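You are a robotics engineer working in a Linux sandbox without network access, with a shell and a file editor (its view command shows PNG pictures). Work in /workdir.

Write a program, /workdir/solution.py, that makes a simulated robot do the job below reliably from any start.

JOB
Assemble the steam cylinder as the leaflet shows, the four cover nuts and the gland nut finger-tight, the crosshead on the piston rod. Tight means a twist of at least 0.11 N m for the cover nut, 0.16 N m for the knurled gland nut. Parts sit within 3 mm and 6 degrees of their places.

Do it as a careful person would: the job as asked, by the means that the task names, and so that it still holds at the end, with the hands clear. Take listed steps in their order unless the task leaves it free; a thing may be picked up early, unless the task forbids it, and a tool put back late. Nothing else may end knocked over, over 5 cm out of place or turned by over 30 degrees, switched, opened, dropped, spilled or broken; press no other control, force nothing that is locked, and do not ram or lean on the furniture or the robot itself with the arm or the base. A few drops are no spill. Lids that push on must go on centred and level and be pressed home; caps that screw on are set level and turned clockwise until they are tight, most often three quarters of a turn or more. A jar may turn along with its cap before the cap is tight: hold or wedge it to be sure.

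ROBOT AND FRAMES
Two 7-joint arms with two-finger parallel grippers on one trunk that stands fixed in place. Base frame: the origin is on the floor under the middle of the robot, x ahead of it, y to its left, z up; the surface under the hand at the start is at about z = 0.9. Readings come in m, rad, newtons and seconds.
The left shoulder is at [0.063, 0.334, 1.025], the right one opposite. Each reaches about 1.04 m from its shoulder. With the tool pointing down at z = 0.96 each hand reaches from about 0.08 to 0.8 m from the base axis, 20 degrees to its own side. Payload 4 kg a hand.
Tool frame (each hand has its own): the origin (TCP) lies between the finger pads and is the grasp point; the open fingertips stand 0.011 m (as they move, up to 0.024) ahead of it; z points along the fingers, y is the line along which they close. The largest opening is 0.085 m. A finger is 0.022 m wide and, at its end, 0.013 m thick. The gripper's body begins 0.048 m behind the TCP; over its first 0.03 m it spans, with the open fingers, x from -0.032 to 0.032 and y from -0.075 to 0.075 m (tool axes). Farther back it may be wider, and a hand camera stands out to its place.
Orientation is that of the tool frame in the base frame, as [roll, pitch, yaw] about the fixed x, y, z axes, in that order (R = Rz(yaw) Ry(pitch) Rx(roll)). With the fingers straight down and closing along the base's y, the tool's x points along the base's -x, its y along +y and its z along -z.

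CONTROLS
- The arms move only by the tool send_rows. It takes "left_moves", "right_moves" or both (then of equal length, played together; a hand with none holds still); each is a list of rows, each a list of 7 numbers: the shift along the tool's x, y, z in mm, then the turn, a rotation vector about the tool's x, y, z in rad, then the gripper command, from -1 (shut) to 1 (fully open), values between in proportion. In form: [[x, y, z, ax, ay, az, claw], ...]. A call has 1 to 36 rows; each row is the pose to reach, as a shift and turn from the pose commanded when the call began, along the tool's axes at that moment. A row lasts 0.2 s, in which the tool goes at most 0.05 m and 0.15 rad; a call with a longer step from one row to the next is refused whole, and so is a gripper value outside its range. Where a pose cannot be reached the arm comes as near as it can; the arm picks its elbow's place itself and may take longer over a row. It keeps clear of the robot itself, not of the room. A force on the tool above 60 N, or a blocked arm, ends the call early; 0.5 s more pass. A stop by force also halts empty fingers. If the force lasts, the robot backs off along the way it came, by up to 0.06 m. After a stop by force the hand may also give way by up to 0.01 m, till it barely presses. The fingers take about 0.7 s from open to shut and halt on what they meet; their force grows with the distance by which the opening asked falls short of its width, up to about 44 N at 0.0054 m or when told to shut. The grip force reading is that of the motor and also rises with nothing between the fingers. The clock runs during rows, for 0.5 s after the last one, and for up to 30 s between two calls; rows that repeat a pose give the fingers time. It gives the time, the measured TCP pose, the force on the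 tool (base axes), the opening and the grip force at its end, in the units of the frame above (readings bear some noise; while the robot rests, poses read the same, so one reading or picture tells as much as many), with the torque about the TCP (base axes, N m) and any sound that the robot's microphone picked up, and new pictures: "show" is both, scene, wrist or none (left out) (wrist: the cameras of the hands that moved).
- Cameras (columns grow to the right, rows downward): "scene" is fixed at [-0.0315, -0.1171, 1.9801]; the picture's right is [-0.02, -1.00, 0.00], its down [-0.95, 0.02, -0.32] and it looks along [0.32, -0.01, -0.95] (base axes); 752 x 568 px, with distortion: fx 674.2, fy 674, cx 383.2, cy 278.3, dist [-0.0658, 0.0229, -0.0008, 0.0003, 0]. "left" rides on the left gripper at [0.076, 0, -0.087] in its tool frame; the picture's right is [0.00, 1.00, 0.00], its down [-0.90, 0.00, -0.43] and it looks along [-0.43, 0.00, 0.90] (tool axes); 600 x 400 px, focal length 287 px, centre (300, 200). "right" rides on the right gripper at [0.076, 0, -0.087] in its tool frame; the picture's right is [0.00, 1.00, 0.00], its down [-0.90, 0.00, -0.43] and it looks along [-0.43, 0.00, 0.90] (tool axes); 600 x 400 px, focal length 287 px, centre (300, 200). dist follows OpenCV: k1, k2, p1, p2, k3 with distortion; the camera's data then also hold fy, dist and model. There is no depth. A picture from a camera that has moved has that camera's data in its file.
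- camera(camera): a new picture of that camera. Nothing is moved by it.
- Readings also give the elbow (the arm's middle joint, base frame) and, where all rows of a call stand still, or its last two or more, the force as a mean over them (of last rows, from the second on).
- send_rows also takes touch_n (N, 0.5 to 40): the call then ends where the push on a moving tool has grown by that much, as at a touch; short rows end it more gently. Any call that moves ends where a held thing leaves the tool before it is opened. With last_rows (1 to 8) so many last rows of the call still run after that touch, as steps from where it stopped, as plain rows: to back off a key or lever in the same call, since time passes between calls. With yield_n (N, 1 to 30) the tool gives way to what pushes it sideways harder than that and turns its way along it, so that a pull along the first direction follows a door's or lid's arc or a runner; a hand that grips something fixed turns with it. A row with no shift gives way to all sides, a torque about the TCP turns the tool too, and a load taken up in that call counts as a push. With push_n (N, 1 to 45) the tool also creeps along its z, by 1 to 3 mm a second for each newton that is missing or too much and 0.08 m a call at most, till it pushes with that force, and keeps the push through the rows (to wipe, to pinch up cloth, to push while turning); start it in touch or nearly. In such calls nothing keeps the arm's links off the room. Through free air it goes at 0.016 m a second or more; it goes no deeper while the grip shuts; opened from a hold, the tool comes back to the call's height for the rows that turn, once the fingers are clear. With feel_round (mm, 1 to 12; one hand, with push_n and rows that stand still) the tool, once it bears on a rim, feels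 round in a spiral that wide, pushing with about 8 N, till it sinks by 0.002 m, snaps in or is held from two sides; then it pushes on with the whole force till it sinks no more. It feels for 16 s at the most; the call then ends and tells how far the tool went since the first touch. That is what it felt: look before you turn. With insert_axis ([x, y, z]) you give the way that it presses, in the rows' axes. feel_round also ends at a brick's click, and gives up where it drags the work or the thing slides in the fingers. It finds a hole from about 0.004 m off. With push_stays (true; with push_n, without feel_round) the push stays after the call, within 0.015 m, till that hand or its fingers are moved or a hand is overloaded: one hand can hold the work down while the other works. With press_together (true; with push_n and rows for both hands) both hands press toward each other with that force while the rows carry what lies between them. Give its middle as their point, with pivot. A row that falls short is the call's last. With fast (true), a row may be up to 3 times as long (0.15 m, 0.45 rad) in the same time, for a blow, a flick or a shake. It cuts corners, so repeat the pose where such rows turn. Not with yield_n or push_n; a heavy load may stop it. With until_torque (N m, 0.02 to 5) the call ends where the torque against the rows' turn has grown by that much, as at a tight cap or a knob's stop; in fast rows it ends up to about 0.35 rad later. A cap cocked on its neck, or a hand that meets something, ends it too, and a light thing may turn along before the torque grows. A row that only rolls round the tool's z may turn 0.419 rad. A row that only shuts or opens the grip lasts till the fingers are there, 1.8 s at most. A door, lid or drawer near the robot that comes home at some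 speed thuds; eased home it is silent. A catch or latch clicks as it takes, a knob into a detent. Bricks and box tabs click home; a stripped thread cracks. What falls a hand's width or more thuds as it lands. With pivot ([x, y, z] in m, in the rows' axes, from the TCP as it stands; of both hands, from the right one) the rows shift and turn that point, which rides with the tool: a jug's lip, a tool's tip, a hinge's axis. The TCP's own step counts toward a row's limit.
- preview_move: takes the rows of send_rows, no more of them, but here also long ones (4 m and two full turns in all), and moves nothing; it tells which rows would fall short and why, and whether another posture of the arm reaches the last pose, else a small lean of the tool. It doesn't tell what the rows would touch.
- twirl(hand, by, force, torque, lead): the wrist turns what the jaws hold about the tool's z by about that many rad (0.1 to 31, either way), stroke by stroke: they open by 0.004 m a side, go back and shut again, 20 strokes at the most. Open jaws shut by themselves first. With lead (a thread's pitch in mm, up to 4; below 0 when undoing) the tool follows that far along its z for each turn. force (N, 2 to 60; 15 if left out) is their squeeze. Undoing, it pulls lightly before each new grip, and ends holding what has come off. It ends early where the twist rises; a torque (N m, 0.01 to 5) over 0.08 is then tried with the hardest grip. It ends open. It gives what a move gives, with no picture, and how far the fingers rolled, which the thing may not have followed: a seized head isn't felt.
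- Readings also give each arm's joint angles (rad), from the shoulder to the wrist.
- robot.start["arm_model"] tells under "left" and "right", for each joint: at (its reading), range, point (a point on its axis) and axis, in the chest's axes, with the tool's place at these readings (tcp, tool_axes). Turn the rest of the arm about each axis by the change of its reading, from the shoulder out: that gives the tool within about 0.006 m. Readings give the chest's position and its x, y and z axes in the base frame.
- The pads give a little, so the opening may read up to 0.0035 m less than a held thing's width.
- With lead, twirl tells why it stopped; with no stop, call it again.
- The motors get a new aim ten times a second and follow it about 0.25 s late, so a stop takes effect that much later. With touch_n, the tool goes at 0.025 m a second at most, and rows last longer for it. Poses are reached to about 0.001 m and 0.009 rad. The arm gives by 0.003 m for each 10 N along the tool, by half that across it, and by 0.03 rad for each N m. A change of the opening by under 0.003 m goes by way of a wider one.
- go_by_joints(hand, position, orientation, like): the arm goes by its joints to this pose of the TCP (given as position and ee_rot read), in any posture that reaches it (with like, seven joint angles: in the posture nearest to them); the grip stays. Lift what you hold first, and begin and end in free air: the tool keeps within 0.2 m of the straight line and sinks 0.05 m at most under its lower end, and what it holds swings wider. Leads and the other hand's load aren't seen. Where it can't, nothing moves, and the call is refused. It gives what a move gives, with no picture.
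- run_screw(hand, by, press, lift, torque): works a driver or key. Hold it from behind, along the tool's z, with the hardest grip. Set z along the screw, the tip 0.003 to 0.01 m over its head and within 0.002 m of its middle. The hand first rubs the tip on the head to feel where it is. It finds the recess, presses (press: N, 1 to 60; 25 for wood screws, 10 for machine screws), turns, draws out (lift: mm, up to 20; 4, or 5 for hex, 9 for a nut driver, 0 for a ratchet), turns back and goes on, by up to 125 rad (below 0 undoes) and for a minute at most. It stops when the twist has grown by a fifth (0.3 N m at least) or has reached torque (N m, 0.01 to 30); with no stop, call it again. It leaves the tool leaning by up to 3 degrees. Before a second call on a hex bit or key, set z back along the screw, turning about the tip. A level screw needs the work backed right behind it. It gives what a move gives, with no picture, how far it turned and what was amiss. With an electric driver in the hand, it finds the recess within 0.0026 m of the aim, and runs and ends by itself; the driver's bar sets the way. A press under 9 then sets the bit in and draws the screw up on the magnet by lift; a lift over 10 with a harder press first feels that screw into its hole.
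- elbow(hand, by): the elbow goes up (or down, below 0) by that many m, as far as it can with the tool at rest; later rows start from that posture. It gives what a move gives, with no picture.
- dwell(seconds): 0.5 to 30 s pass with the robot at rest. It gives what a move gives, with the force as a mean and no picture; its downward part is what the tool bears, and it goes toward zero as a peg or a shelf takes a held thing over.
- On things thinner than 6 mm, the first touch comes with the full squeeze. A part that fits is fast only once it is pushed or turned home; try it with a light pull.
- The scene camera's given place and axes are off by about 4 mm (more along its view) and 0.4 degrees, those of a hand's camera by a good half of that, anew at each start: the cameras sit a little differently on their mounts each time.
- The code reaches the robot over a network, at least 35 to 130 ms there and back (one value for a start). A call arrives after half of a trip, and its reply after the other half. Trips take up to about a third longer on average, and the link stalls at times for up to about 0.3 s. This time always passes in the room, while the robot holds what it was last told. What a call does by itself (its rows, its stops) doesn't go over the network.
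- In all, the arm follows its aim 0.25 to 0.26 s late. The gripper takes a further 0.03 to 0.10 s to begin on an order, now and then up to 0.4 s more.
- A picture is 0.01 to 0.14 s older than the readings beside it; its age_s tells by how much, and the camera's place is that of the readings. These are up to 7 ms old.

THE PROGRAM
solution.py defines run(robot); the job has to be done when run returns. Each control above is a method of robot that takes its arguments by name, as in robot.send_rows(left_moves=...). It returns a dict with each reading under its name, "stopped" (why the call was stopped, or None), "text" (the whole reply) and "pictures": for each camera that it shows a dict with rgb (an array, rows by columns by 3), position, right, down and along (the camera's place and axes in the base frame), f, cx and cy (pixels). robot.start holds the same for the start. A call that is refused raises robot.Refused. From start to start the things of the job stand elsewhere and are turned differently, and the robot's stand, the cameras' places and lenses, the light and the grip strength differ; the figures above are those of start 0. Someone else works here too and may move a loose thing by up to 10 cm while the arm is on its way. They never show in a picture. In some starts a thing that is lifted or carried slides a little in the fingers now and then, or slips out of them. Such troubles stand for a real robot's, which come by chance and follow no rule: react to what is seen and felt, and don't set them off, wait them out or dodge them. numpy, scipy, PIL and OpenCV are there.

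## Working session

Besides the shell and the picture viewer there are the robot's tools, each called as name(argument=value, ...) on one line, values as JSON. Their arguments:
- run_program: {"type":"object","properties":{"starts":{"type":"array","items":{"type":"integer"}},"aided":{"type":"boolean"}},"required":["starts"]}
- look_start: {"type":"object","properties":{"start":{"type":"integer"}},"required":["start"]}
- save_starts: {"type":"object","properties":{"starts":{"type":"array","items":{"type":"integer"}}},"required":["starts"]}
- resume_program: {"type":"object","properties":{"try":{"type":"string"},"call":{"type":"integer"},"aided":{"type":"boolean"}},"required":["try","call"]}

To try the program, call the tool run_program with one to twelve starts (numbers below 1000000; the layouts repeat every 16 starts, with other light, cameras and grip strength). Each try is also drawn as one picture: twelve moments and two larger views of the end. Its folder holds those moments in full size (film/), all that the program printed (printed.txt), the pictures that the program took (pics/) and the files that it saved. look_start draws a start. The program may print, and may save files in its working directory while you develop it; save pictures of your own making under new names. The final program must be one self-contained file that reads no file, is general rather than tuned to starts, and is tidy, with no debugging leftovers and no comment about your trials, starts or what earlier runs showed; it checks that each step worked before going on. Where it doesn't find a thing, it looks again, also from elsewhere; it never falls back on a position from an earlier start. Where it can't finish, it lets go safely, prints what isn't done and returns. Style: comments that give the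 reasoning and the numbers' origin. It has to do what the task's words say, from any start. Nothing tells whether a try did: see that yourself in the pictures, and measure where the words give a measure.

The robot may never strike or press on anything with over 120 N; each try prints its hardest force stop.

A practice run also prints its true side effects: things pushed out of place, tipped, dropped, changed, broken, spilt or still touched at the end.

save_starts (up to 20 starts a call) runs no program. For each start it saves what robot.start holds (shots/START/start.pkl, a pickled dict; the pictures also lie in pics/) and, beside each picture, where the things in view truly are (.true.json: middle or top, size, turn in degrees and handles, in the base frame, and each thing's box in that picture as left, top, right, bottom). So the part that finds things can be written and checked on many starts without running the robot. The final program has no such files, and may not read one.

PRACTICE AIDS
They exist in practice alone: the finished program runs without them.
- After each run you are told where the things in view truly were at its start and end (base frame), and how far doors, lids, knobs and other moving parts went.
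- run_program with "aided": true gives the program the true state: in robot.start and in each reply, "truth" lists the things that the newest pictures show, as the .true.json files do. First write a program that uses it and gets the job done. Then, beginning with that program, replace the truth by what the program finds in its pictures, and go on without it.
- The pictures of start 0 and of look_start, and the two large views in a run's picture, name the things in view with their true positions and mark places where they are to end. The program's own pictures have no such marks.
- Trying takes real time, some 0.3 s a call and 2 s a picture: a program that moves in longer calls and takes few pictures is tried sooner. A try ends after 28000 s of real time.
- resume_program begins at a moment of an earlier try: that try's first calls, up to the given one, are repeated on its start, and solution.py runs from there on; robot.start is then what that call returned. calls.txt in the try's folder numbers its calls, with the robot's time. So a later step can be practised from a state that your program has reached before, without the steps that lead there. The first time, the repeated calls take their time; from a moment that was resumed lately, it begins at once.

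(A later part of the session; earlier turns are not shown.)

```bash
cd /workdir; cat src/c_view.py src/c_wfit.py
```

```text
# ---------------------------------------------------------------------------------- pictures

EDGE_BINS = 8       # directions into which edges are sorted


def given_pose(picture):
    axes = np.stack([picture["right"], picture["down"], picture["along"]], 1)
    return pose(picture["position"], Rotation.from_matrix(axes).as_matrix())


class Lens:
    """How a camera is said to sit on its hand, and by how much that is wrong."""

    def __init__(self, picture, tool):
        self.mount = np.linalg.inv(tool) @ given_pose(picture)
        self.error = np.eye(4)


class View:
    """A picture from a hand camera, with the places and directions of its edges."""

    def __init__(self, picture, lens, opening):
        self.lens, self.opening = lens, opening
        self.given = given_pose(picture)
        self.tool = self.given @ np.linalg.inv(lens.mount)
        self.focal = picture["f"]
        self.centre = np.array([picture["cx"], picture["cy"]]) - 0.5    # pixel 0 spans 0 to 1
        self.free = np.ones(picture["rgb"].shape[:2], np.uint8)         # not behind the fingers
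        for piece in finger_pieces(opening):
            corners = carried(self.tool @ piece.frame, lattice(*[(-h, h) for h in piece.half]))
            cv2.fillConvexPoly(self.free, cv2.convexHull(self.project(corners).astype(np.int32)), 0)
        self.free = cv2.erode(self.free, np.ones((7, 7)), borderValue=0)
        # Logarithms make a contrast the same in light and shade. The two colour differences
        # count double: grey steel on pale wood differs in little else.
        red, green, blue = np.log(picture["rgb"].astype(np.float32) + 8).transpose(2, 0, 1)
        tones = [(red + green + blue) / 3, 2 * (red - blue), 2 * green - red - blue]
        self._tones = np.dstack([cv2.GaussianBlur(tone, (0, 0), blur) * 4000     # as small integers
                                 for tone, blur in zip(tones, (0.6, 1.1, 1.1))]).astype(np.int16)
        self._evidence = {}

    @property
    def camera(self):
        return self.given @ self.lens.error

    @property
    def eye(self):
        return self.camera[:3, 3]

    def project(self, points):
        points = within(self.camera, points)
        return points[..., :2] / np.maximum(points[..., 2:], 0.01) * self.focal + self.centre

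    def on_plane(self, pixels, height):
        camera = self.camera
        rays = np.c_[(pixels - self.centre) / self.focal, np.ones(len(pixels))] @ camera[:3, :3].T
        return camera[:3, 3] + rays * (height - camera[2, 3]) / rays[:, 2:]

    def shows(self, points):
        """Whether points are in the picture and not behind a finger. The camera lies in the plane
        midway between the fingers, so they cannot hide what is between them."""
        pixels = self.project(points)
        inside = (np.abs(pixels - self.centre) < self.centre - 3).all(-1)
        pixels = (pixels * inside[..., None]).round().astype(int)
        between = np.abs(within(self.tool, points)[..., 1]) < self.opening / 2 - MM
        return inside & ((self.free[pixels[..., 1], pixels[..., 0]] > 0) | between)

    def sharpness(self, point):
        """Pixels to the square mm: the weight of this view against others."""
        return np.float32(self.focal * MM / length(point - self.eye)) ** 2

    def sample(self, pixels):
        """The three tones at these pixels."""
        return cv2.remap(self._tones, pixels.astype(np.float32), None, cv2.INTER_CUBIC,
                         borderMode=cv2.BORDER_REPLICATE) / np.float32(4000)

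    def evidence(self, slack):
        """For each direction and pixel, from 0 to 255: is there such an edge within `slack` px?"""
        if slack not in self._evidence:
            tones = self._tones / np.float32(4000)
            dx, dy = (cv2.Sobel(tones, -1, *order, scale=1 / 8) for order in ((1, 0), (0, 1)))
            double = ((dx + 1j * dy) ** 2).sum(-1)      # twice the angle, so that signs drop out
            size, angle = np.sqrt(np.abs(double)), np.angle(double) / 2
            grid = np.mgrid[:size.shape[0], :size.shape[1]][::-1].astype(np.float32)
            step = np.stack([np.cos(angle), np.sin(angle)])
            crest = np.all([size >= cv2.remap(size, *(grid + way * step), cv2.INTER_LINEAR)
                            for way in (-1, 1)], 0)
            strength = edge_strength(size) * crest * self.free * np.float32(255)
            sides = np.cos(2 * angle), np.sin(2 * angle)
            maps = []
            for double in np.arange(EDGE_BINS, dtype=np.float32) * np.float32(2 * np.pi / EDGE_BINS):
                near = strength * np.maximum(sides[0] * np.cos(double) + sides[1] * np.sin(double), 0) ** 2
                for _ in range(slack):
                    near = np.maximum(near, cv2.dilate(near, np.ones((3, 3))) * 0.6 ** (1 / slack))
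                maps.append(near)
            # In clutter, such as print, there are edges of all directions: they prove little.
            self._evidence[slack] = np.maximum(maps - 0.6 * np.mean(maps, 0), 0).astype(np.uint8)
        return self._evidence[slack]

    def edge_normals(self, points, tangents):
        pixels = self.project(points)
        along = unit(self.project(points + MM * tangents) - pixels)
        return pixels, along[..., ::-1] * (1, -1)

    def nearest_edges(self, pixels, normals, slack):
        """How far along its normal each pixel is from a like edge, and how sure that edge is."""
        steps = np.arange(-2 * slack - 1, 2 * slack + 1.1, 0.5)
        lines = pixels[:, None] + normals[:, None] * steps[:, None]
        sideways = normals[:, None, ::-1] * (0.75, -0.75)
        left, right = np.split(self.sample(np.vstack([lines + sideways, lines - sideways])), 2)
        across = length((left + right)[:, 2:] - (left + right)[:, :-2]) / 2
        along = length(left - right)[:, 1:-1] / 1.5
        before, size, after = across[:, :-2], across[:, 1:-1], across[:, 2:]
        crest = (size >= before) & (size > after)
        offsets = steps[2:-2] + 0.25 * crest * (after - before) / (2 * size - before - after + 1e-9)
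        sure = (crest * edge_strength(np.maximum(size - along[:, 1:-1], 0))
                * np.exp(-0.5 * (offsets / slack) ** 2))
        best = np.arange(len(pixels)), sure.argmax(1)
        return offsets[best], sure[best]

    def plan(self, grid):
        """The grain of the bench at the points of a grid, and where the picture shows it."""
        pixels = self.project(grid).astype(np.float32)
        grey = self.sample(pixels)[..., 0]
        shown = cv2.remap(self.free, pixels, None, cv2.INTER_NEAREST)
        return cv2.GaussianBlur(grey, (0, 0), 0.8) - cv2.GaussianBlur(grey, (0, 0), 4), shown


def edge_strength(step):
    """From 0 to 1. Wood grain changes a tone by up to 0.02 a pixel, a part's edge by 0.05 or more."""
    return step ** 2 / (step ** 2 + np.float32(0.04) ** 2)


def grain_matches(views, bench, slack):
    """Spots of the bench's grain seen in two views: rows of the views' numbers and the pixels."""
    middle = np.mean([view.on_plane(view.centre[None], bench.height)[0] for view in views], 0)
    grid = (middle + lattice(spread(0.3, MM), spread(0.36, MM), 0)).reshape(601, 721, 3)
    half, rim = 14, 14 + slack
    plans = [view.plan(grid) for view in views]
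    shown = [cv2.erode(plan[1], np.ones((2 * rim + 1,) * 2), borderValue=0) for plan in plans]
    matches = []
    for first, (grain, _) in enumerate(plans):
        corners = cv2.goodFeaturesToTrack(np.clip(grain, -0.06, 0.06), 120, 0.02, half,
                                          mask=shown[first], blockSize=15)
        if corners is None:
            continue
        columns, rows = corners[:, 0].astype(int).T
        bare = bench.distance(grid[rows, columns] + 0.02 * Z) > 0.019
        for row, column, second in ((*spot, second) for spot in zip(rows[bare], columns[bare])
                                    for second in range(len(views)) if second != first):
            if not shown[second][row, column]:
                continue
            likeness = cv2.matchTemplate(
                plans[second][0][row - rim:row + rim + 1, column - rim:column + rim + 1],
                grain[row - half:row + half + 1, column - half:column + half + 1], cv2.TM_CCOEFF_NORMED)
            peak = np.array(np.unravel_index(likeness.argmax(), likeness.shape))
            if likeness.max() < 0.8 or peak.min() == 0 or peak.max() == 2 * slack:
                continue
            top = likeness[peak[0] - 1:peak[0] + 2, peak[1] - 1:peak[1] + 2]
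            slope = np.array([top[2, 1] - top[0, 1], top[1, 2] - top[1, 0]]) / 2
            skew = (top[2, 2] + top[0, 0] - top[0, 2] - top[2, 0]) / 4
            bend = np.array([[np.diff(top[:, 1], 2)[0], skew], [skew, np.diff(top[1], 2)[0]]])
            if np.linalg.eigvalsh(bend).max() < -0.02:      # a peak, not a ridge along the grain
                shift = np.r_[peak - slack - np.linalg.solve(bend, slope), 0] * MM
                matches.append([first, second, *views[first].project(grid[row, column]),
                                *views[second].project(grid[row, column] + shift)])
    return np.array(matches).reshape(-1, 6)


def calibrate(views, bench):
    """Find the error of a camera's mount: the one with which all its views agree on the bench.
    Tells whether they then agree to 0.5 mm."""
    lens, error = views[0].lens, np.zeros(6)
    for slack in (9, 3):
        matches = grain_matches(views, bench, slack)

        def misfits(error):
            lens.error = pose(error[:3] * MM, turn(error[3:] * MM))
            spots = np.zeros((2, len(matches), 3))
            for end, (number, view) in itertools.product((0, 1), enumerate(views)):
                own = matches[:, end] == number
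                spots[end, own] = view.on_plane(matches[own, 2 + 2 * end:4 + 2 * end], bench.height)
            # The brief gives the error's size, about 2 mm and 4 mrad; that steadies a poor fit.
            return np.r_[(spots[0] - spots[1])[:, :2].ravel() / MM, error * 0.03]

        result = least_squares(misfits, error, loss="cauchy", f_scale=0.3)
        error = result.x
        misfits(error)
    return len(matches) > 40 and np.median(np.abs(result.fun)) < 0.5


# ----------------------------------------------------------------------- fitting to pictures

# How far a thing may be from where it is expected: x, y, z (m) and the turns about them (rad).
RESTING = np.array([5 * MM, 5 * MM, 0.1 * MM, 0.001, 0.001, 0.3])
LEANING = np.array([5 * MM, 5 * MM, 2 * MM, 0.3, 0.3, 0.3])
# A score is the share of a model's edges that the pictures bear out. The thing itself scores 0.55
# to 0.9; knots, pegs and print stay under 0.5. A faint fit will do just where the thing is expected.
FAINT, LIKELY, CERTAIN = 0.38, 0.5, 0.62


def upright(shape, step):
    """The ways in which a shape may stand, about `step` (rad) apart."""
    return np.array([turn(yaw * Z) @ turn(flip * np.pi * X) for flip in range(1 + shape.flips)
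                     for yaw in np.arange(0, max(shape.period, step) - 1e-6, step)])


def leaning(shape, fineness):
    """The ways in which it may lean or lie, on a face or on a corner, and toward more sides the longer it is."""
    bearings = fineness * max(6, int(shape.half[2] / (3 * MM)))
    yaws = np.linspace(0, shape.period, 2 if shape.reach < 0.05 else 8, endpoint=False)
    return np.array([turn(heading(bearing) * tilt) @ turn((bearing + yaw) * Z)
                     for tilt in shape.tilts for yaw in np.unique(yaws)
                     for bearing in np.arange(bearings) * 2 * np.pi / bearings])


def rough_scores(shape, rotations, places, views, bench, slack):
    """How well the shape, resting on each place in each attitude, fits the edges in the views.
    The places lie close together, so that one outline serves for them all."""
    lift = shape.depth(rotations)[:, None] * Z
    total, weight = np.zeros((2, len(rotations), len(places)), np.float32)
    for view in views:
        shown = np.arange(len(places))
        if shape.reach < 0.1:               # a large thing may show in part though its middle does not
            tops = places + lift.mean(0) + shape.height / 4 * Z
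            shown = np.flatnonzero(view.shows(tops))
            if len(shown):
                _, cells, cell = np.unique(np.round(tops[shown] / 0.012) @ (1, 1e3, 1e6), True, True)
                shown = shown[~bench.hides(tops[shown[cells]], view.eye)[cell]]
        if not len(shown):
            continue
        middle, camera = places[shown].mean(0) + lift, view.camera
        sights = np.einsum("ai,aij->aj", unit(view.eye - middle), rotations)
        outlines = np.array([shape.rough_outline(sight) for sight in sights])
        points, tangents = np.einsum("aij,akmj->kami", rotations, outlines)
        normals = view.edge_normals(points + middle[:, None], tangents)[1]
        bins = np.round(np.arctan2(normals[..., 1], normals[..., 0]) / np.pi * EDGE_BINS) % EDGE_BINS
        offsets = ((points + lift[:, None]) @ camera[:3, :3]).astype(np.float32)[:, None]
        anchors = within(camera, places[shown]).astype(np.float32)[:, None]
        x, y, z = (offsets[..., axis] + anchors[..., axis] for axis in range(3))
        scale = np.float32(view.focal) / np.maximum(z, 0.05)
        (rows, columns), sharpness = view.free.shape, view.sharpness(middle[0])
        pixels = (np.clip(y * scale + np.float32(rows / 2), 0, rows - 1).astype(np.int32) * columns
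                  + np.clip(x * scale + np.float32(columns / 2), 0, columns - 1).astype(np.int32))
        evidence = view.evidence(2 ** np.searchsorted([1.5, 3], slack * np.sqrt(sharpness) / MM))
        total[:, shown] += sharpness / 255 * evidence.take(
            pixels + bins.astype(np.int32)[:, None] * rows * columns).mean(-1, np.float32)
        weight[:, shown] += sharpness * view.free.take(pixels).mean(-1, np.float32)
    return total / (weight + 0.15)          # what is hardly seen at all scores low


def peaks(shape, rotations, places, views, bench, step):
    """Of places that lie `step` apart, those where the shape fits best, in that order."""
    scores = np.zeros(len(places))
    tiles = np.floor(places / 0.11) @ (1, 1e3, 0)
    for tile in np.unique(tiles):
        scores[tiles == tile] = rough_scores(shape, rotations, places[tiles == tile], views, bench,
                                             0.6 * step).max(0)
    while scores.max(initial=0) > 0.1:
        place = places[scores.argmax()]
        scores[length(places - place) < min(shape.reach, 0.03)] = 0
        yield place


def refine(thing, views, bench, leeway, slack=2 * MM, axes=np.eye(3)):
    """The thing, moved until its edges lie on those in the views, with its score.
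    `leeway` counts along and about `axes`; edges are looked for up to about `slack` away."""
    body = carried(thing.frame, thing.shape.skin[::7])
    shares = {view: view.shows(body).mean() for view in views}
    sights = []
    for view in sorted(views, key=lambda view: -view.sharpness(thing.middle) * shares[view])[:6]:
        if shares[view] > 0:
            points, tangents = thing.shape.outline(within(thing.frame, view.eye))
            shown = view.shows(carried(thing.frame, points))
            shown[shown] = ~bench.hides(carried(thing.frame, points[shown]), view.eye, but=[thing])
            if shown.mean() > 0.15:
                sights.append((view, points[shown], tangents[shown],
                               view.sharpness(thing.middle) * shown.mean()))
    thing, moved = Thing(thing.shape, thing.frame), np.zeros(6)
    for reach in (slack, slack, (slack + MM) / 3, 0.0, 0.0):
        normal, right, total = np.diag(leeway ** -2.0), -moved / leeway ** 2, 0.0
        for view, points, tangents, worth in sights:
            points = carried(thing.frame, points)
            pixels, normals = view.edge_normals(points, tangents @ thing.frame[:3, :3].T)
            scale = view.focal / within(view.camera, points)[:, 2].mean()
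            offsets, sure = view.nearest_edges(pixels, normals, max(1, int(np.ceil(reach * scale))))
            pull = ((view.project(points + MM * axes.T[:, None]) - pixels) * normals).sum(-1).T / MM
            slopes = np.c_[pull, np.cross((points - thing.middle) @ axes, pull)]
            normal += slopes.T * sure @ slopes
            right += slopes.T * sure @ offsets
            total += worth * sure.mean()
        change = np.linalg.solve(normal, right)
        moved += change
        rotation = turn(axes @ change[3:]) @ thing.frame[:3, :3]
        thing.frame = pose(thing.middle + axes @ change[:3] - rotation @ thing.shape.middle, rotation)
    thing.score = total / (sum(sight[3] for sight in sights) + 0.15)
    return thing


def fit(shape, rotations, places, views, bench, leeway):
    """The shape on the best of these close places, in the best of these attitudes, refined."""
    scores = rough_scores(shape, rotations, places, views, bench, 1.2 * MM)
    attitude, place = np.unravel_index(scores.argmax(), scores.shape)
    rotation = rotations[attitude]
    frame = pose(places[place] + shape.depth(rotation) * Z - rotation @ shape.middle, rotation)
    return refine(Thing(shape, frame), views, bench, leeway)


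def fit_near(shape, place, half, views, bench):
    """The best fit within `half` of a place: standing, or else leaning if that is clearly better."""
    places = place + lattice(spread(half, max(MM, half / 8)), spread(half, max(MM, half / 8)), 0)
    thing = fit(shape, upright(shape, min(10 * DEG, 6 * MM / shape.reach)), places, views, bench, RESTING)
    if thing.score > CERTAIN or not len(shape.tilts):
        return thing
    half = max(half, min(shape.reach / 2, 0.02))
    lowest = bench.ground(place + lattice(*[spread(shape.reach, shape.reach)] * 2, 0))[:, 2].min()
    places = place * (1, 1, 0) + lattice(spread(half, half / 5), spread(half, half / 5), lowest)
    tipped = fit(shape, leaning(shape, 2), places, views, bench, LEANING)
    return tipped if tipped.score > thing.score + 0.05 else thing


def is_reddish(part, views, bench):
    """Whether a flat ring's face is of bronze or copper, on which red is over twice blue. On black
    packing, shaped like the bush, and on the steel flange, shaped like the gasket, they are equal."""
    radius = (part.shape.solids[0].half[0] + part.shape.holes[0].half[0]) / 2
    face = carried(part.frame, radius * heading(np.arange(12) * 30 * DEG) + part.shape.height * Z)
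    tones = np.concatenate([view.sample(view.project(face)[None])[
        0, view.shows(face) & ~bench.hides(face, view.eye, [part]), 1] for view in views])
    return len(tones) > 0 and np.median(tones) > 2 * np.log(1.5)


def find(shape, count, middle, half, views, bench, least=LIKELY):
    """Look for up to `count` things of a shape within `half` (x, y) of a place; add them to the bench.
    A search for packing rings also turns up the neck bush."""
    step, found = np.clip(shape.reach / 6, 2 * MM, 6 * MM), []
    for rotations, step in ((upright(shape, 30 * DEG), step), (leaning(shape, 1), 1.7 * step)):
        places, options = bench.vacant(middle, half, step), []
        if len(found) == count or not len(rotations):
            break
        if shape is GASKET:                 # it may lie on the rails of its stand, which it hides
            places = np.vstack([places, places + STAND.height * Z])
        for place in itertools.islice(peaks(shape, rotations, places, views, bench, step), 4 + 3 * count):
            thing = fit_near(shape, place, step, views, bench)
            if shape is not GASKET or is_reddish(thing, views, bench):
                options.append(thing)
            if sum(thing.score > CERTAIN for thing in options) == count - len(found):
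                break
        for thing in sorted(options, key=lambda thing: -thing.score):
            if thing.score > least and len(found) < count and all(
                    other.distance(thing.middle) > 0 for other in found):
                if shape is RING and is_reddish(thing, views, bench):
                    thing = refine(Thing(BUSH, thing.frame), views, bench, RESTING)
                found.append(thing)
                bench.things.append(thing)
    return found
```

```bash
cd /workdir; cat src/d_arm.py
```

```text
# --------------------------------------------------------------------------------------- arms

CAMERA_PLACE = np.array([0.076, 0, -0.087])     # in the tool frame, from the brief
CAMERA_SLANT = np.arcsin(0.43)                  # between its view and the fingers
WIDE_OPEN = 0.085
HIGH = BENCH_HEIGHT + 0.32      # fingertips above the tallest thing, the 265 mm leaflet


class Arm:
    """One arm with its gripper and camera. `aim` is the commanded pose, `tool` the measured one."""

    def __init__(self, robot, side, bench):
        self.robot, self.side, self.bench = robot, side, bench
        self.sign = 1 if side == "left" else -1     # the right arm's joints 1, 5, 7 count backwards
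        model = robot.start["arm_model"][side]
        chest = np.array(robot.start["chest position"])
        base, shoulder, _, elbow, _, wrist, _ = np.array(model["point"]) + chest
        self.shoulder = np.r_[base[:2], shoulder[2]]
        self.upper, self.fore = length(elbow - shoulder), length(wrist - elbow)
        self.hand = length(model["tcp"] + chest - wrist)
        self.limits = np.array(model["range"])[:, 1]
        self.held = None                            # the part in the fingers, placed in the tool frame
        self.pinch = self.held_width = self.source = None       # how it was taken, and from where
        self._read(robot.start)
        self.aim, self.opening = self.tool, WIDE_OPEN
        self.lens = Lens(robot.start["pictures"][side], self.tool)

    def _read(self, reply):
        def own(name):
            return np.array(reply[f"{self.side}_{name}"])
        self.tool = pose(own("position"), Rotation.from_euler("xyz", own("ee_rot")).as_matrix())
        self.force, self.torque = own("force"), own("torque")
        self.width, self.angles, self.elbow = float(own("gripper_width")), own("joint angles"), own("elbow")
        self.stopped = reply["stopped"]

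    def joints(self, frames):
        """Joint angles for tool poses with the elbow straight up, and whether each is in reach.
        With the elbow up, no link but the hand comes down among the things on the bench."""
        frames = np.asarray(frames)
        wrist = frames[..., :3, 3] - self.hand * frames[..., :3, 2] - self.shoulder
        span, bearing = length(wrist), np.arctan2(wrist[..., 1], wrist[..., 0])
        bend = np.arccos(np.clip((span ** 2 - self.upper ** 2 - self.fore ** 2)
                                 / (2 * self.upper * self.fore), -1, 1))
        lift = np.arccos(wrist[..., 2] / span) - np.arctan2(self.fore * np.sin(bend),
                                                            self.upper + self.fore * np.cos(bend))
        forearm = Rotation.from_euler("ZY", np.stack([bearing, lift + bend], -1)).as_matrix()
        rest = np.swapaxes(forearm, -1, -2) @ frames[..., :3, :3]
        twist = np.arctan2(rest[..., 1, 2], rest[..., 0, 2])
        nod = np.arccos(np.clip(rest[..., 2, 2], -1, 1))
        roll = np.arctan2(-rest[..., 2, 1], rest[..., 2, 0])
        # Margins to the joints' stops, to the stretched arm and to the straight wrist: near any
        # of them the arm swings its elbow out to keep up.
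        fine = ((bend > 0.4) & (bend < self.limits[3] - 0.08) & (np.abs(twist) < 1.5) & (nod > 0.3)
                & (nod < self.limits[5] - 0.04) & (np.abs(roll) < self.limits[6] - 0.2))
        return np.stack([-self.sign * bearing, lift, 0 * lift, bend, self.sign * twist, nod,
                         self.sign * roll], -1), fine

    def reaches(self, frames):
        return self.joints(frames)[1]

    def roll_of(self, frames):
        """The last joint's angle, counted about the tool's z."""
        return self.sign * self.joints(frames)[0][..., 6]

    def with_roll(self, frame, roll):
        return frame @ spun(roll - self.roll_of(frame))

    # ---- plain moves

    def _send(self, rows, **options):
        claw = np.clip(2 * self.opening / WIDE_OPEN - 1, -1, 1)
        rows = [[*map(float, row), float(claw)] for row in rows]
        self._read(self.robot.send_rows(**{f"{self.side}_moves": rows}, **options))

    def follow(self, frames, **options):
        """Pass through the poses, one per row. Tells whether the last one was come to."""
        for first in range(0, len(frames), 36):
            part, start = frames[first:first + 36], self.aim
            self._send([np.r_[within(start, frame[:3, 3]) / MM, turn_between(start, frame)]
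                        for frame in part], **options)
            self.aim = part[-1]
            if self.stopped:
                self.aim = self.tool
                if "row's line" in self.stopped:    # after a touch the aim stays on the path
                    way = unit(part[-1][:3, 3] - start[:3, 3])
                    self.aim = shifted(start, way * (way @ (self.tool - start)[:3, 3]))
                return False
        return True

    def line(self, goal, step=0.03, **options):
        """Go straight to a pose, `step` per row."""
        shift, twist = (goal - self.aim)[:3, 3], turn_between(self.aim, goal)
        count = max(1, int(np.ceil(max(length(shift) / step, length(twist) / 0.14))))
        return self.follow([shifted(self.aim, shift * part) @ pose(rotation=turn(twist * part))
                            for part in np.arange(1, count + 1) / count], **options)

    def shift(self, vector, **options):
        return self.line(shifted(self.aim, vector), **options)

    def grip(self, opening):
        self.opening = opening
        self._send([np.zeros(6)])
        if self.stopped:
            self.aim = self.tool

    def settle(self, goal, point=np.zeros(3)):
        """Go to a pose and nudge till a point that rides with the tool is right, seen from above:
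        friction in the joints leaves the hand up to 1 mm off."""
        offset = np.zeros(3)
        for _ in range(5):
            self.line(shifted(goal, offset), step=0.01)
            error = (carried(goal, point) - carried(self.tool, point)) * (1, 1, 0)
            if length(error) < 0.5 * MM:
                break
            offset = 0.5 * offset + 0.8 * error

    def touch(self, way, force):
        """Shift by `way` at 10 mm/s, at most till the push has grown by `force`; True at a touch."""
        return not self.shift(way, step=2 * MM, touch_n=force)

    def feel_round(self, force):
        """Push down and spiral out to 4 mm, till the held part finds its way on."""
        self._send([np.zeros(6)] * 2, push_n=force, feel_round=4)
        self.aim = self.tool

    def rub(self, way, force):
        """Shift by `way` at 10 mm/s while pressing along the fingers."""
        self.shift(way, step=2 * MM, push_n=force)
        self.aim = self.tool

    def withdraw(self, distance):
        if distance > MM:
            self.line(backed(self.aim, distance), step=0.012)

    def holds(self):
        return abs(self.width - self.held_width) < 3.5 * MM

    def check_hold(self):
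        if not self.holds():
            raise Trouble(f"the {self.held.shape.name} has slipped out of the fingers")

    def release(self):
        self.held = None
        self.grip(self.pinch.opening)

    def unwind(self, goal):
        """Roll back to a pose on the same axis; the last joint never goes through its stop."""
        self.roll(self.roll_of(goal) - self.roll_of(self.aim), within(self.aim, goal[:3, 3])[2])
        if length((self.aim - goal)[:3, 3]) > 0.3 * MM or length(turn_between(self.aim, goal)) > 0.004:
            self.line(goal)

    def twist(self, readings):
        """The torque against a clockwise roll, as the mean of readings that scatter by 0.03 N m."""
        torques = [self.torque]
        while len(torques) < readings:
            self._read(self.robot.dwell(seconds=0.5))
            torques.append(self.torque)
        return -np.mean(torques, 0) @ self.tool[:3, 2]

    def roll(self, angle, sink=0.0, **options):
        """Turn about the fingers' axis, sinking along it. A row that hardly shifts may turn 0.419 rad."""
        count = 1 + int(abs(angle) / (0.41 if abs(sink) < 0.3 * MM * abs(angle) else 0.14))
        self._send([np.array([0, 0, sink / MM, 0, 0, angle]) * (row + 1) / count
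                    for row in range(count)], **options)
        self.aim = self.tool if self.stopped else self.aim @ pose(sink * Z, turn(angle * Z))
        return not self.stopped

    def look(self):
        return View(self.robot.camera(camera=self.side)["pictures"][self.side], self.lens, self.width)

    # ---- planned moves

    def cloud(self):
        """Points on the hand and on what it holds, as in hand_points."""
        hand = hand_points(max(self.opening, self.width))
        if self.held is None:
            return hand
        load = carried(self.held.frame, self.held.shape.skin)
        return np.vstack([hand, np.c_[load, np.full(len(load), 2 * MM)]])

    def _leg(self, start, end):
        """Rows along a straight line, with the last joint turning evenly, never through its stop."""
        rolls = self.roll_of([start, end])
        shift = (end - start)[:3, 3]
        swing = length(end[:3, 2] - start[:3, 2]) + abs(rolls[1] - rolls[0])
        count = max(1, int(np.ceil(max(length(shift) / 0.04, swing / 0.13))))
        while True:
            frames = [self.with_roll(pointed(shifted(start, shift * part),
                                             unit(start[:3, 2] + (end - start)[:3, 2] * part)),
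                                     rolls[0] + (rolls[1] - rolls[0]) * part)
                      for part in np.arange(1, count) / count] + [end]
            if max(length(turn_between(a, b)) for a, b in zip([start] + frames, frames)) < 0.147:
                return frames
            count += 1 + count // 8

    def _raised(self, frame, height, like=None):
        """A pose with the fingers down above `frame`, drawn in toward the shoulder till in reach.
        Its last joint stands as at `frame`, or at `like`."""
        roll = np.clip(self.roll_of(frame if like is None else like), -2.8, 2.8)
        place = frame[:3, 3] - frame[:3, 2] * np.clip(height - frame[2, 3], 0, 0.1)
        place[2] = max(place[2], height)
        towards = unit((self.shoulder - place) * (1, 1, 0))
        options = [self.with_roll(pose(place + towards * pull, FINGERS_DOWN), roll)
                   for pull in np.arange(0, 0.2, 0.02)]
        return options[np.argmax(self.reaches(options))]

    def _rows(self, corners, cloud, room):
        """Rows from corner to corner, or None if they leave the arm's reach or come nearer than
        `room` to anything."""
        frames = [frame for a, b in zip(corners, corners[1:]) if not np.allclose(a, b, atol=1e-4)
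                  for frame in self._leg(a, b)] or corners[-1:]
        if not self.reaches(frames[-1:] + frames[1:]).all():
            return None
        poses = np.array([(shifted(b, (a - b)[:3, 3] / 2) @ pose(rotation=turn(turn_between(b, a) / 2)), b)
                          for a, b in zip(corners[:1] + frames, frames)]).reshape(-1, 4, 4)
        # At speed the hand cuts corners. So it needs more room once it is no longer over either
        # end, and takes half steps where it has little.
        away = np.min([length(poses[:, :2, 3] - end[:2, 3]) for end in (corners[0], corners[-1])], 0)
        rooms = self.bench.clearance(poses, cloud)
        if (rooms < np.minimum(room + np.maximum(away - 0.05, 0) / 8, 0.018)).any():
            return None
        return list(poses[(rooms < 0.012) | (np.arange(len(poses)) % 2 == 1)])

    def route(self, goal):
        """The lowest way to the goal that stays in reach and clear of all things, or None."""
        cloud, ends = self.cloud(), (self.aim, goal)
        room = min(0.008, self.bench.clearance(ends, cloud).min() - MM)
        lowest = self.bench.headroom + cloud[:, 2].max()
        heights = lowest + np.array([0, 0.045, 0.09, 0.13, 0.17, 0.22])
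        direct = length((goal - self.aim)[:2, 3]) < 0.08 or min(end[2, 3] for end in ends) > lowest
        for corners in [[]] * int(direct) + [[self._raised(end, height) for end in ends] for height in heights]:
            frames = self._rows([self.aim, *corners, goal], cloud, room)
            if frames:
                return frames
        for room in (room, min(room, 3 * MM)):
            exits = [self._way_out(end, heights, cloud, room) for end in ends]
            frames = all(exits) and self._rows([self.aim, *exits[0], *exits[1][::-1], goal], cloud, room)
            if frames:
                return frames
        return None

    def _way_out(self, end, heights, cloud, room):
        """Corners from a pose to one high up near the body, or None. Far out the arm cannot rise
        above the leaflet, and in a tight place the hand has to edge out before it may turn."""
        firsts = [end, backed(end, 0.06)] + [shifted(end, rise * Z + 0.02 * heading(side * 45 * DEG))
                                             for rise in (0.08, 0.03) for side in range(8)]
        for first in (first for first in firsts if self._rows([end, first], cloud, room)):
            for height, aside in itertools.product(heights, (0, 0.12, -0.12)):
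                corners = [first, self._raised(first, height),
                           self._raised(pose((0.27, end[1, 3] + aside, HIGH), FINGERS_DOWN), HIGH, end)]
                if self._rows([end, *corners], cloud, room):
                    return corners
        return None

    def travel(self, goal):
        """Go to the goal by a clear route and come to rest; False if there is no such route."""
        frames = self.route(goal)
        if frames is None:
            return False
        frames.append(goal)
        for first in range(0, len(frames), 24):
            if not self.follow(frames[first:first + 24]):
                raise Trouble(f"the {self.side} arm was stopped on its way: {self.stopped}")
            if self.elbow_drift() > 0.06:
                self._read(self.robot.elbow(hand=self.side, by=0.3))
        if length((self.tool - goal)[:3, 3]) > 2.5 * MM or length(turn_between(self.tool, goal)) > 0.02:
            self.aim = self.tool                    # the commanded pose was not quite the one believed
            self.line(goal)
        return True

    def elbow_drift(self):
        """How far the elbow is from straight up. It wanders as the arm follows rows."""
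        bearing, lift = self.joints(self.aim)[0][:2]
        return length(self.shoulder - self.elbow
                      + self.upper * (np.sin(lift) * heading(-self.sign * bearing) + np.cos(lift) * Z))

    def straighten(self):
        """Take the posture that `joints` expects. The hand strays meanwhile, so it must be high up."""
        angles = self.joints(self.aim)[0]
        if np.abs(self.angles - angles).max() > 0.4:
            self._read(self.robot.go_by_joints(
                hand=self.side, position=self.aim[:3, 3].tolist(), like=angles.tolist(),
                orientation=Rotation.from_matrix(self.aim[:3, :3]).as_euler("xyz").tolist()))

    def viewpoints(self, target, azimuth, distance, slant=CAMERA_SLANT):
        """Tool poses in reach that show the target, the nearest first to the view asked for:
        from `distance`, facing `azimuth`, at `slant` from straight down."""
        options = []
        for swing, tip, back in itertools.product(np.arange(-60, 61, 20) * DEG,
                                                  np.array([0, -12, 12]) * DEG, (0, 0.04, -0.04, 0.08)):
            rotation = turn((azimuth + swing) * Z) @ turn((CAMERA_SLANT - slant - tip) * Y) @ FINGERS_DOWN
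            # The target is put 6 degrees above the picture's middle, well clear of the fingers.
            sight = turn((6 * DEG - CAMERA_SLANT) * Y) @ Z * (distance + back)
            options.append((abs(swing) + 2 * abs(tip) + 6 * abs(back),
                            pose(target - rotation @ (CAMERA_PLACE + sight), rotation)))
        frames = np.array([frame for _, frame in sorted(options, key=lambda option: option[0])])
        return frames[self.reaches(frames)]

    def look_at(self, target, azimuth, distance, slant):
        """A picture of the target from about the view asked for, or None if there is none to be had."""
        for frame in self.viewpoints(target, azimuth, distance, slant):
            # The piston, 145 mm high, may not have been found yet.
            if (frame[2, 3] > self.bench.height + 0.17 and self.bench.clearance([frame], self.cloud())[0] > 0.012
                    and self.travel(frame)):
                return self.look()
        return None

    def unfold(self):
        """From wherever the hand starts, with the bench still unknown, to a high pose near the body."""
        inward = unit((self.shoulder - self.aim[:3, 3]) * (1, 1, 0))
        self.shift(0.03 * inward + max(0, HIGH - 0.02 - self.aim[2, 3]) * Z)
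        self.line(self.with_roll(pose((0.27, self.sign * 0.25, HIGH), FINGERS_DOWN),
                                 np.clip(self.sign * self.angles[6], -2.5, 2.5)))
        self.straighten()

    def park(self):
        """Go up beside the own shoulder, where the other arm never comes."""
        place = np.r_[self.shoulder[:2] + (0.15, self.sign * 0.22), HIGH]
        if length(self.aim[:3, 3] - place) > 0.01 and not self.travel(
                self.with_roll(pose(place, FINGERS_DOWN), np.clip(self.roll_of(self.aim), -2.5, 2.5))):
            raise Trouble(f"the {self.side} arm has no clear way back")
        self.straighten()
```

```bash
cd /workdir; cat src/e_grasp.py
```

```text
# ------------------------------------------------------------------------------------- grasps

HOVER = 0.07            # the hand looks at a part from this far back before it takes it
STEEPEST = 52 * DEG     # the most that the fingers are leaned
CROSSING = 0.25         # how far a hand goes past the robot's middle, well short of the parked arm


class Pinch:
    """Two faces `width` apart by which a part can be held. Their middle is `height` above its
    underside and `radius` off its axis, toward one of the `bearings` along which the fingers close.
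    The fingertips reach `bite` past it. Given in mm and degrees."""

    def __init__(self, height, width, bite, bearings, radius=0, steady=True):
        self.height, self.width, self.bite, self.radius = np.array([height, width, bite, radius]) * MM
        self.bearings = np.array(bearings) * DEG
        self.steady = steady                    # good enough to fit the part with
        self.opening = self.width + 9 * MM      # on the way in


AROUND = range(0, 180, 15)
PINCHES = {
    # The gasket is wider than the hand opens: it is taken across its band, between two holes.
    GASKET: [Pinch(1, 32.7, 6, [quarter + off for quarter in range(0, 360, 90) for off in (0, -15, 15)], 45.65)],
    # By the rod; if the piston lies, close to its heavy end.
    PISTON: [Pinch(112, 14, 18, AROUND), Pinch(47, 14, 9, AROUND, steady=False)],
    COVER: [Pinch(32, 34, 9, AROUND)],          # by the stuffing box
    NUT: [Pinch(4, 17, 2.7, (0, 60, 120)), Pinch(4, 19.6, 2.7, AROUND, steady=False)],
    BUSH: [Pinch(4, 24, 2.7, AROUND)],
    RING: [Pinch(4, 24, 2.7, AROUND)],
    GLAND: [Pinch(7.5, 45, 3, AROUND)],
    # Fingers that come aslant meet the crosshead's slippers, which are wider than its body.
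    CROSSHEAD: [Pinch(38, 22, 10, [90]), Pinch(38, 44, 10, [0]), Pinch(34, 25.2, 10, [90], steady=False)],
}


class Grasp:
    """A tool pose at which an arm takes a part. A `square` one leaves the part level and well
    inside the left hand, ready to be fitted; any other only serves to move it somewhere better.
    With one that `stands`, the hand can lean far enough to set the part upright."""

    def __init__(self, arm, pinch, tool, square, stands, cost):
        self.arm, self.pinch, self.tool = arm, pinch, tool
        self.square, self.stands, self.cost = square, stands, cost


def is_upright(part):
    return lean_of(part.frame) < 3 * DEG


def landed(part, height):
    """How a part comes to rest when it is let go on level ground."""
    frame = pointed(part.frame, Z) if lean_of(part.frame) < part.shape.rights else part.frame
    middle = part.middle * (1, 1, 0) + (height + part.shape.depth(frame[:3, :3])) * Z
    return Thing(part.shape, pose(middle - frame[:3, :3] @ part.shape.middle, frame[:3, :3]))


def workable(arm, tools):
    """Whether the arm can be at each pose and also hover behind it."""
    tools = np.asarray(tools)
    return (arm.reaches(tools) & arm.reaches(backed(tools, HOVER))
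            & (arm.sign * tools[..., 1, 3] > -CROSSING) & (tools[..., 2, 2] < -np.cos(STEEPEST)))


def attitudes(arm, part):
    """The plain grasp along each bearing, and the same with the hand pitched about that line."""
    shape = part.shape
    for pinch in PINCHES[shape]:
        # A tall part would swing in its usual pinch, or reach into the palm, if the hand were pitched.
        plain_only = shape in (GASKET, COVER) or (pinch.steady and shape.height > 0.05 and pinch.width < 0.03)
        pitches = [0] if plain_only else np.arange(-135, 136, 7.5) * DEG
        for bearing, flip, pitch in itertools.product(pinch.bearings, (-1, 1), pitches):
            contact = part.frame @ pose(
                pinch.radius * heading(bearing) + pinch.height * Z,
                turn((bearing + flip * np.pi / 2) * Z) @ FINGERS_DOWN @ turn(pitch * Y))
            tool, steep = backed(contact, fingertip(pinch.width) - pinch.bite), np.pi - lean_of(contact)
            if steep < STEEPEST and workable(arm, tool):
                square = arm.side == "left" and is_upright(part) and abs(pitch) < DEG and pinch.steady
                swing = abs(arm.roll_of(tool) - arm.roll_of(arm.aim))
                stands = abs(pitch) < STEEPEST + shape.rights - 4 * DEG
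                cost = (abs(pitch) + steep / 2) / (15 * DEG) + 0.15 * swing + 2 * (not pinch.steady) + 6 * (not stands)
                yield Grasp(arm, pinch, tool, square, stands, cost)


def variants(plain):
    """The grasp with the part off the middle of the pads, or less deep between them."""
    least_bite = 0.1 * MM if plain.pinch.radius else plain.pinch.bite - 4 * MM     # the gasket is thin
    for slide, shallow in itertools.product(np.array([0, -3, 3, -6, 6]) * MM,
                                            np.linspace(0, plain.pinch.bite - least_bite, 4)):
        square = plain.square and abs(slide) < 5 * MM and (shallow < 2 * MM or plain.pinch.radius > 0)
        yield Grasp(plain.arm, plain.pinch, plain.tool @ pose((slide, 0, -shallow)), square, plain.stands,
                    plain.cost + (abs(slide) / 3 + shallow) / MM + 6 * (not square))


def side_room(tool, cloud, bench, but):
    """How far, 4, 2 or 1 mm, the hand may be off sideways on its way in to a pose; else 0."""
    for room in (4 * MM, 2 * MM, MM):
        if all(bench.clearance([shifted(backed(tool, back), room * side) for side in (X, -X, Y, -Y)],
                               cloud, but).min() > 0.3 * MM for back in (0, 0.008, 0.02, 0.04, HOVER)):
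            return room
    return 0


def best_grasp(arms, part, bench, only_square=False):
    """The cheapest grasp with room for the hand, open and shut, and with the part in view; or None.
    A unit of cost is 15 degrees of pitch, 3 mm off the pads' middle or 1 mm less depth."""
    best = None
    for plain in sorted((plain for arm in arms for plain in attitudes(arm, part)
                         if plain.square or not only_square), key=lambda plain: plain.cost):
        cloud = hand_points(plain.pinch.opening, plain.pinch.width)
        options = [grasp for grasp in variants(plain) if (grasp.square or not only_square)
                   and (best is None or grasp.cost < best.cost)]
        if not options or bench.clearance([backed(plain.tool, 4 * MM)], cloud, [part])[0] < -6 * MM:
            continue
        if part.distance(carried(plain.tool, cloud[cloud[:, 2] < -0.03, :3])).min() < 3 * MM:
            continue                # behind the pads, the hand must not touch the part either
        eye = carried(backed(plain.tool, HOVER), CAMERA_PLACE)
        hidden = bench.hides(carried(part.frame, part.shape.skin[::11]), eye, [part]).mean()
        for grasp in sorted(options, key=lambda grasp: grasp.cost):
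            grasp.cost += 8 * hidden
            if (best is None or grasp.cost < best.cost) and workable(grasp.arm, grasp.tool) and bench.clearance(
                    [grasp.tool], cloud, [part])[0] > 0.7 * MM:
                room = side_room(grasp.tool, cloud, bench, [part])
                grasp.cost += 8 * MM / room - 2 if room else np.inf
                if grasp.cost < (best.cost if best else np.inf):
                    best = grasp
    return best


def room_on_way_in(tools, cloud, bench, but, backs=(0, 0.02, 0.045, HOVER)):
    """For each pose, the least room that the hand has while it comes in along its fingers."""
    room = np.full(len(tools), np.inf)
    for back, first in itertools.product(backs, range(0, len(tools), 50)):
        open_ = first + np.flatnonzero(room[first:first + 50] > 0)
        if len(open_):
            room[open_] = np.minimum(room[open_], bench.clearance(backed(tools[open_], back), cloud, but))
    return room


def best_drag(arms, part, bench):
    """For a part that the fingers cannot get round: an arm, a pose with a corner of its shut
    fingertips on the part or in its hole, and the 30 mm shift that draws the part most into the open."""
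    column = part.middle + np.arange(0, part.shape.reach, 0.5 * MM)[:, None] * Z
    top, cloud = column[part.distance(column) <= 0][-1], hand_points(0.0)
    corners, angles = lattice((-11 * MM, 11 * MM), (-13 * MM, 13 * MM), fingertip(0.0)), np.arange(18) * 20 * DEG
    rotations = [turn(heading(side) * lean) @ turn((yaw + 10 * DEG) * Z) @ FINGERS_DOWN
                 for lean in np.array([20, 32, 44]) * DEG for side in angles for yaw in angles]
    tools = np.array([pose(top - rotation @ corners[(corners @ rotation[2]).argmin()], rotation)
                      for rotation in rotations])
    tools = tools[np.any([workable(arm, tools) for arm in arms], 0)]
    rooms = room_on_way_in(tools, cloud, bench, [part])
    tools, rooms = tools[rooms > MM], rooms[rooms > MM]
    body = carried(part.frame, part.shape.skin) + 3 * MM * Z
    around = lattice(spread(0.04, 0.01), spread(0.04, 0.01), bench.height + np.array([0.004, 0.1]))
    plans = []
    for way in 0.03 * heading(angles) if len(tools) else ():
        if min(bench.distance(body + way * share, [part]).min() for share in (0.2, 0.6, 1)) > MM:
            ends = tools.copy()
            ends[:, :3, 3] += way + np.diff(bench.ground(np.array([top, top + way]), [part]), axis=0) * Z
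            room = np.min([rooms, room_on_way_in((tools + ends) / 2, cloud, bench, [part], [3 * MM]),
                           room_on_way_in(ends, cloud, bench, [part])], 0)
            crowded = np.mean(bench.distance(around + (top + way) * (1, 1, 0), [part]) < 0)
            # Room counts up to 4 mm, and each mm of it as much as 3 % of the ground round the goal.
            plans += [(30 * min(room[number], 4 * MM) + room[number] - crowded, arm, tools[number], way)
                      for arm in arms
                      for number in np.flatnonzero((room > MM) & workable(arm, tools) & workable(arm, ends))]
    return max(plans, key=lambda plan: plan[0])[1:] if plans else None
```

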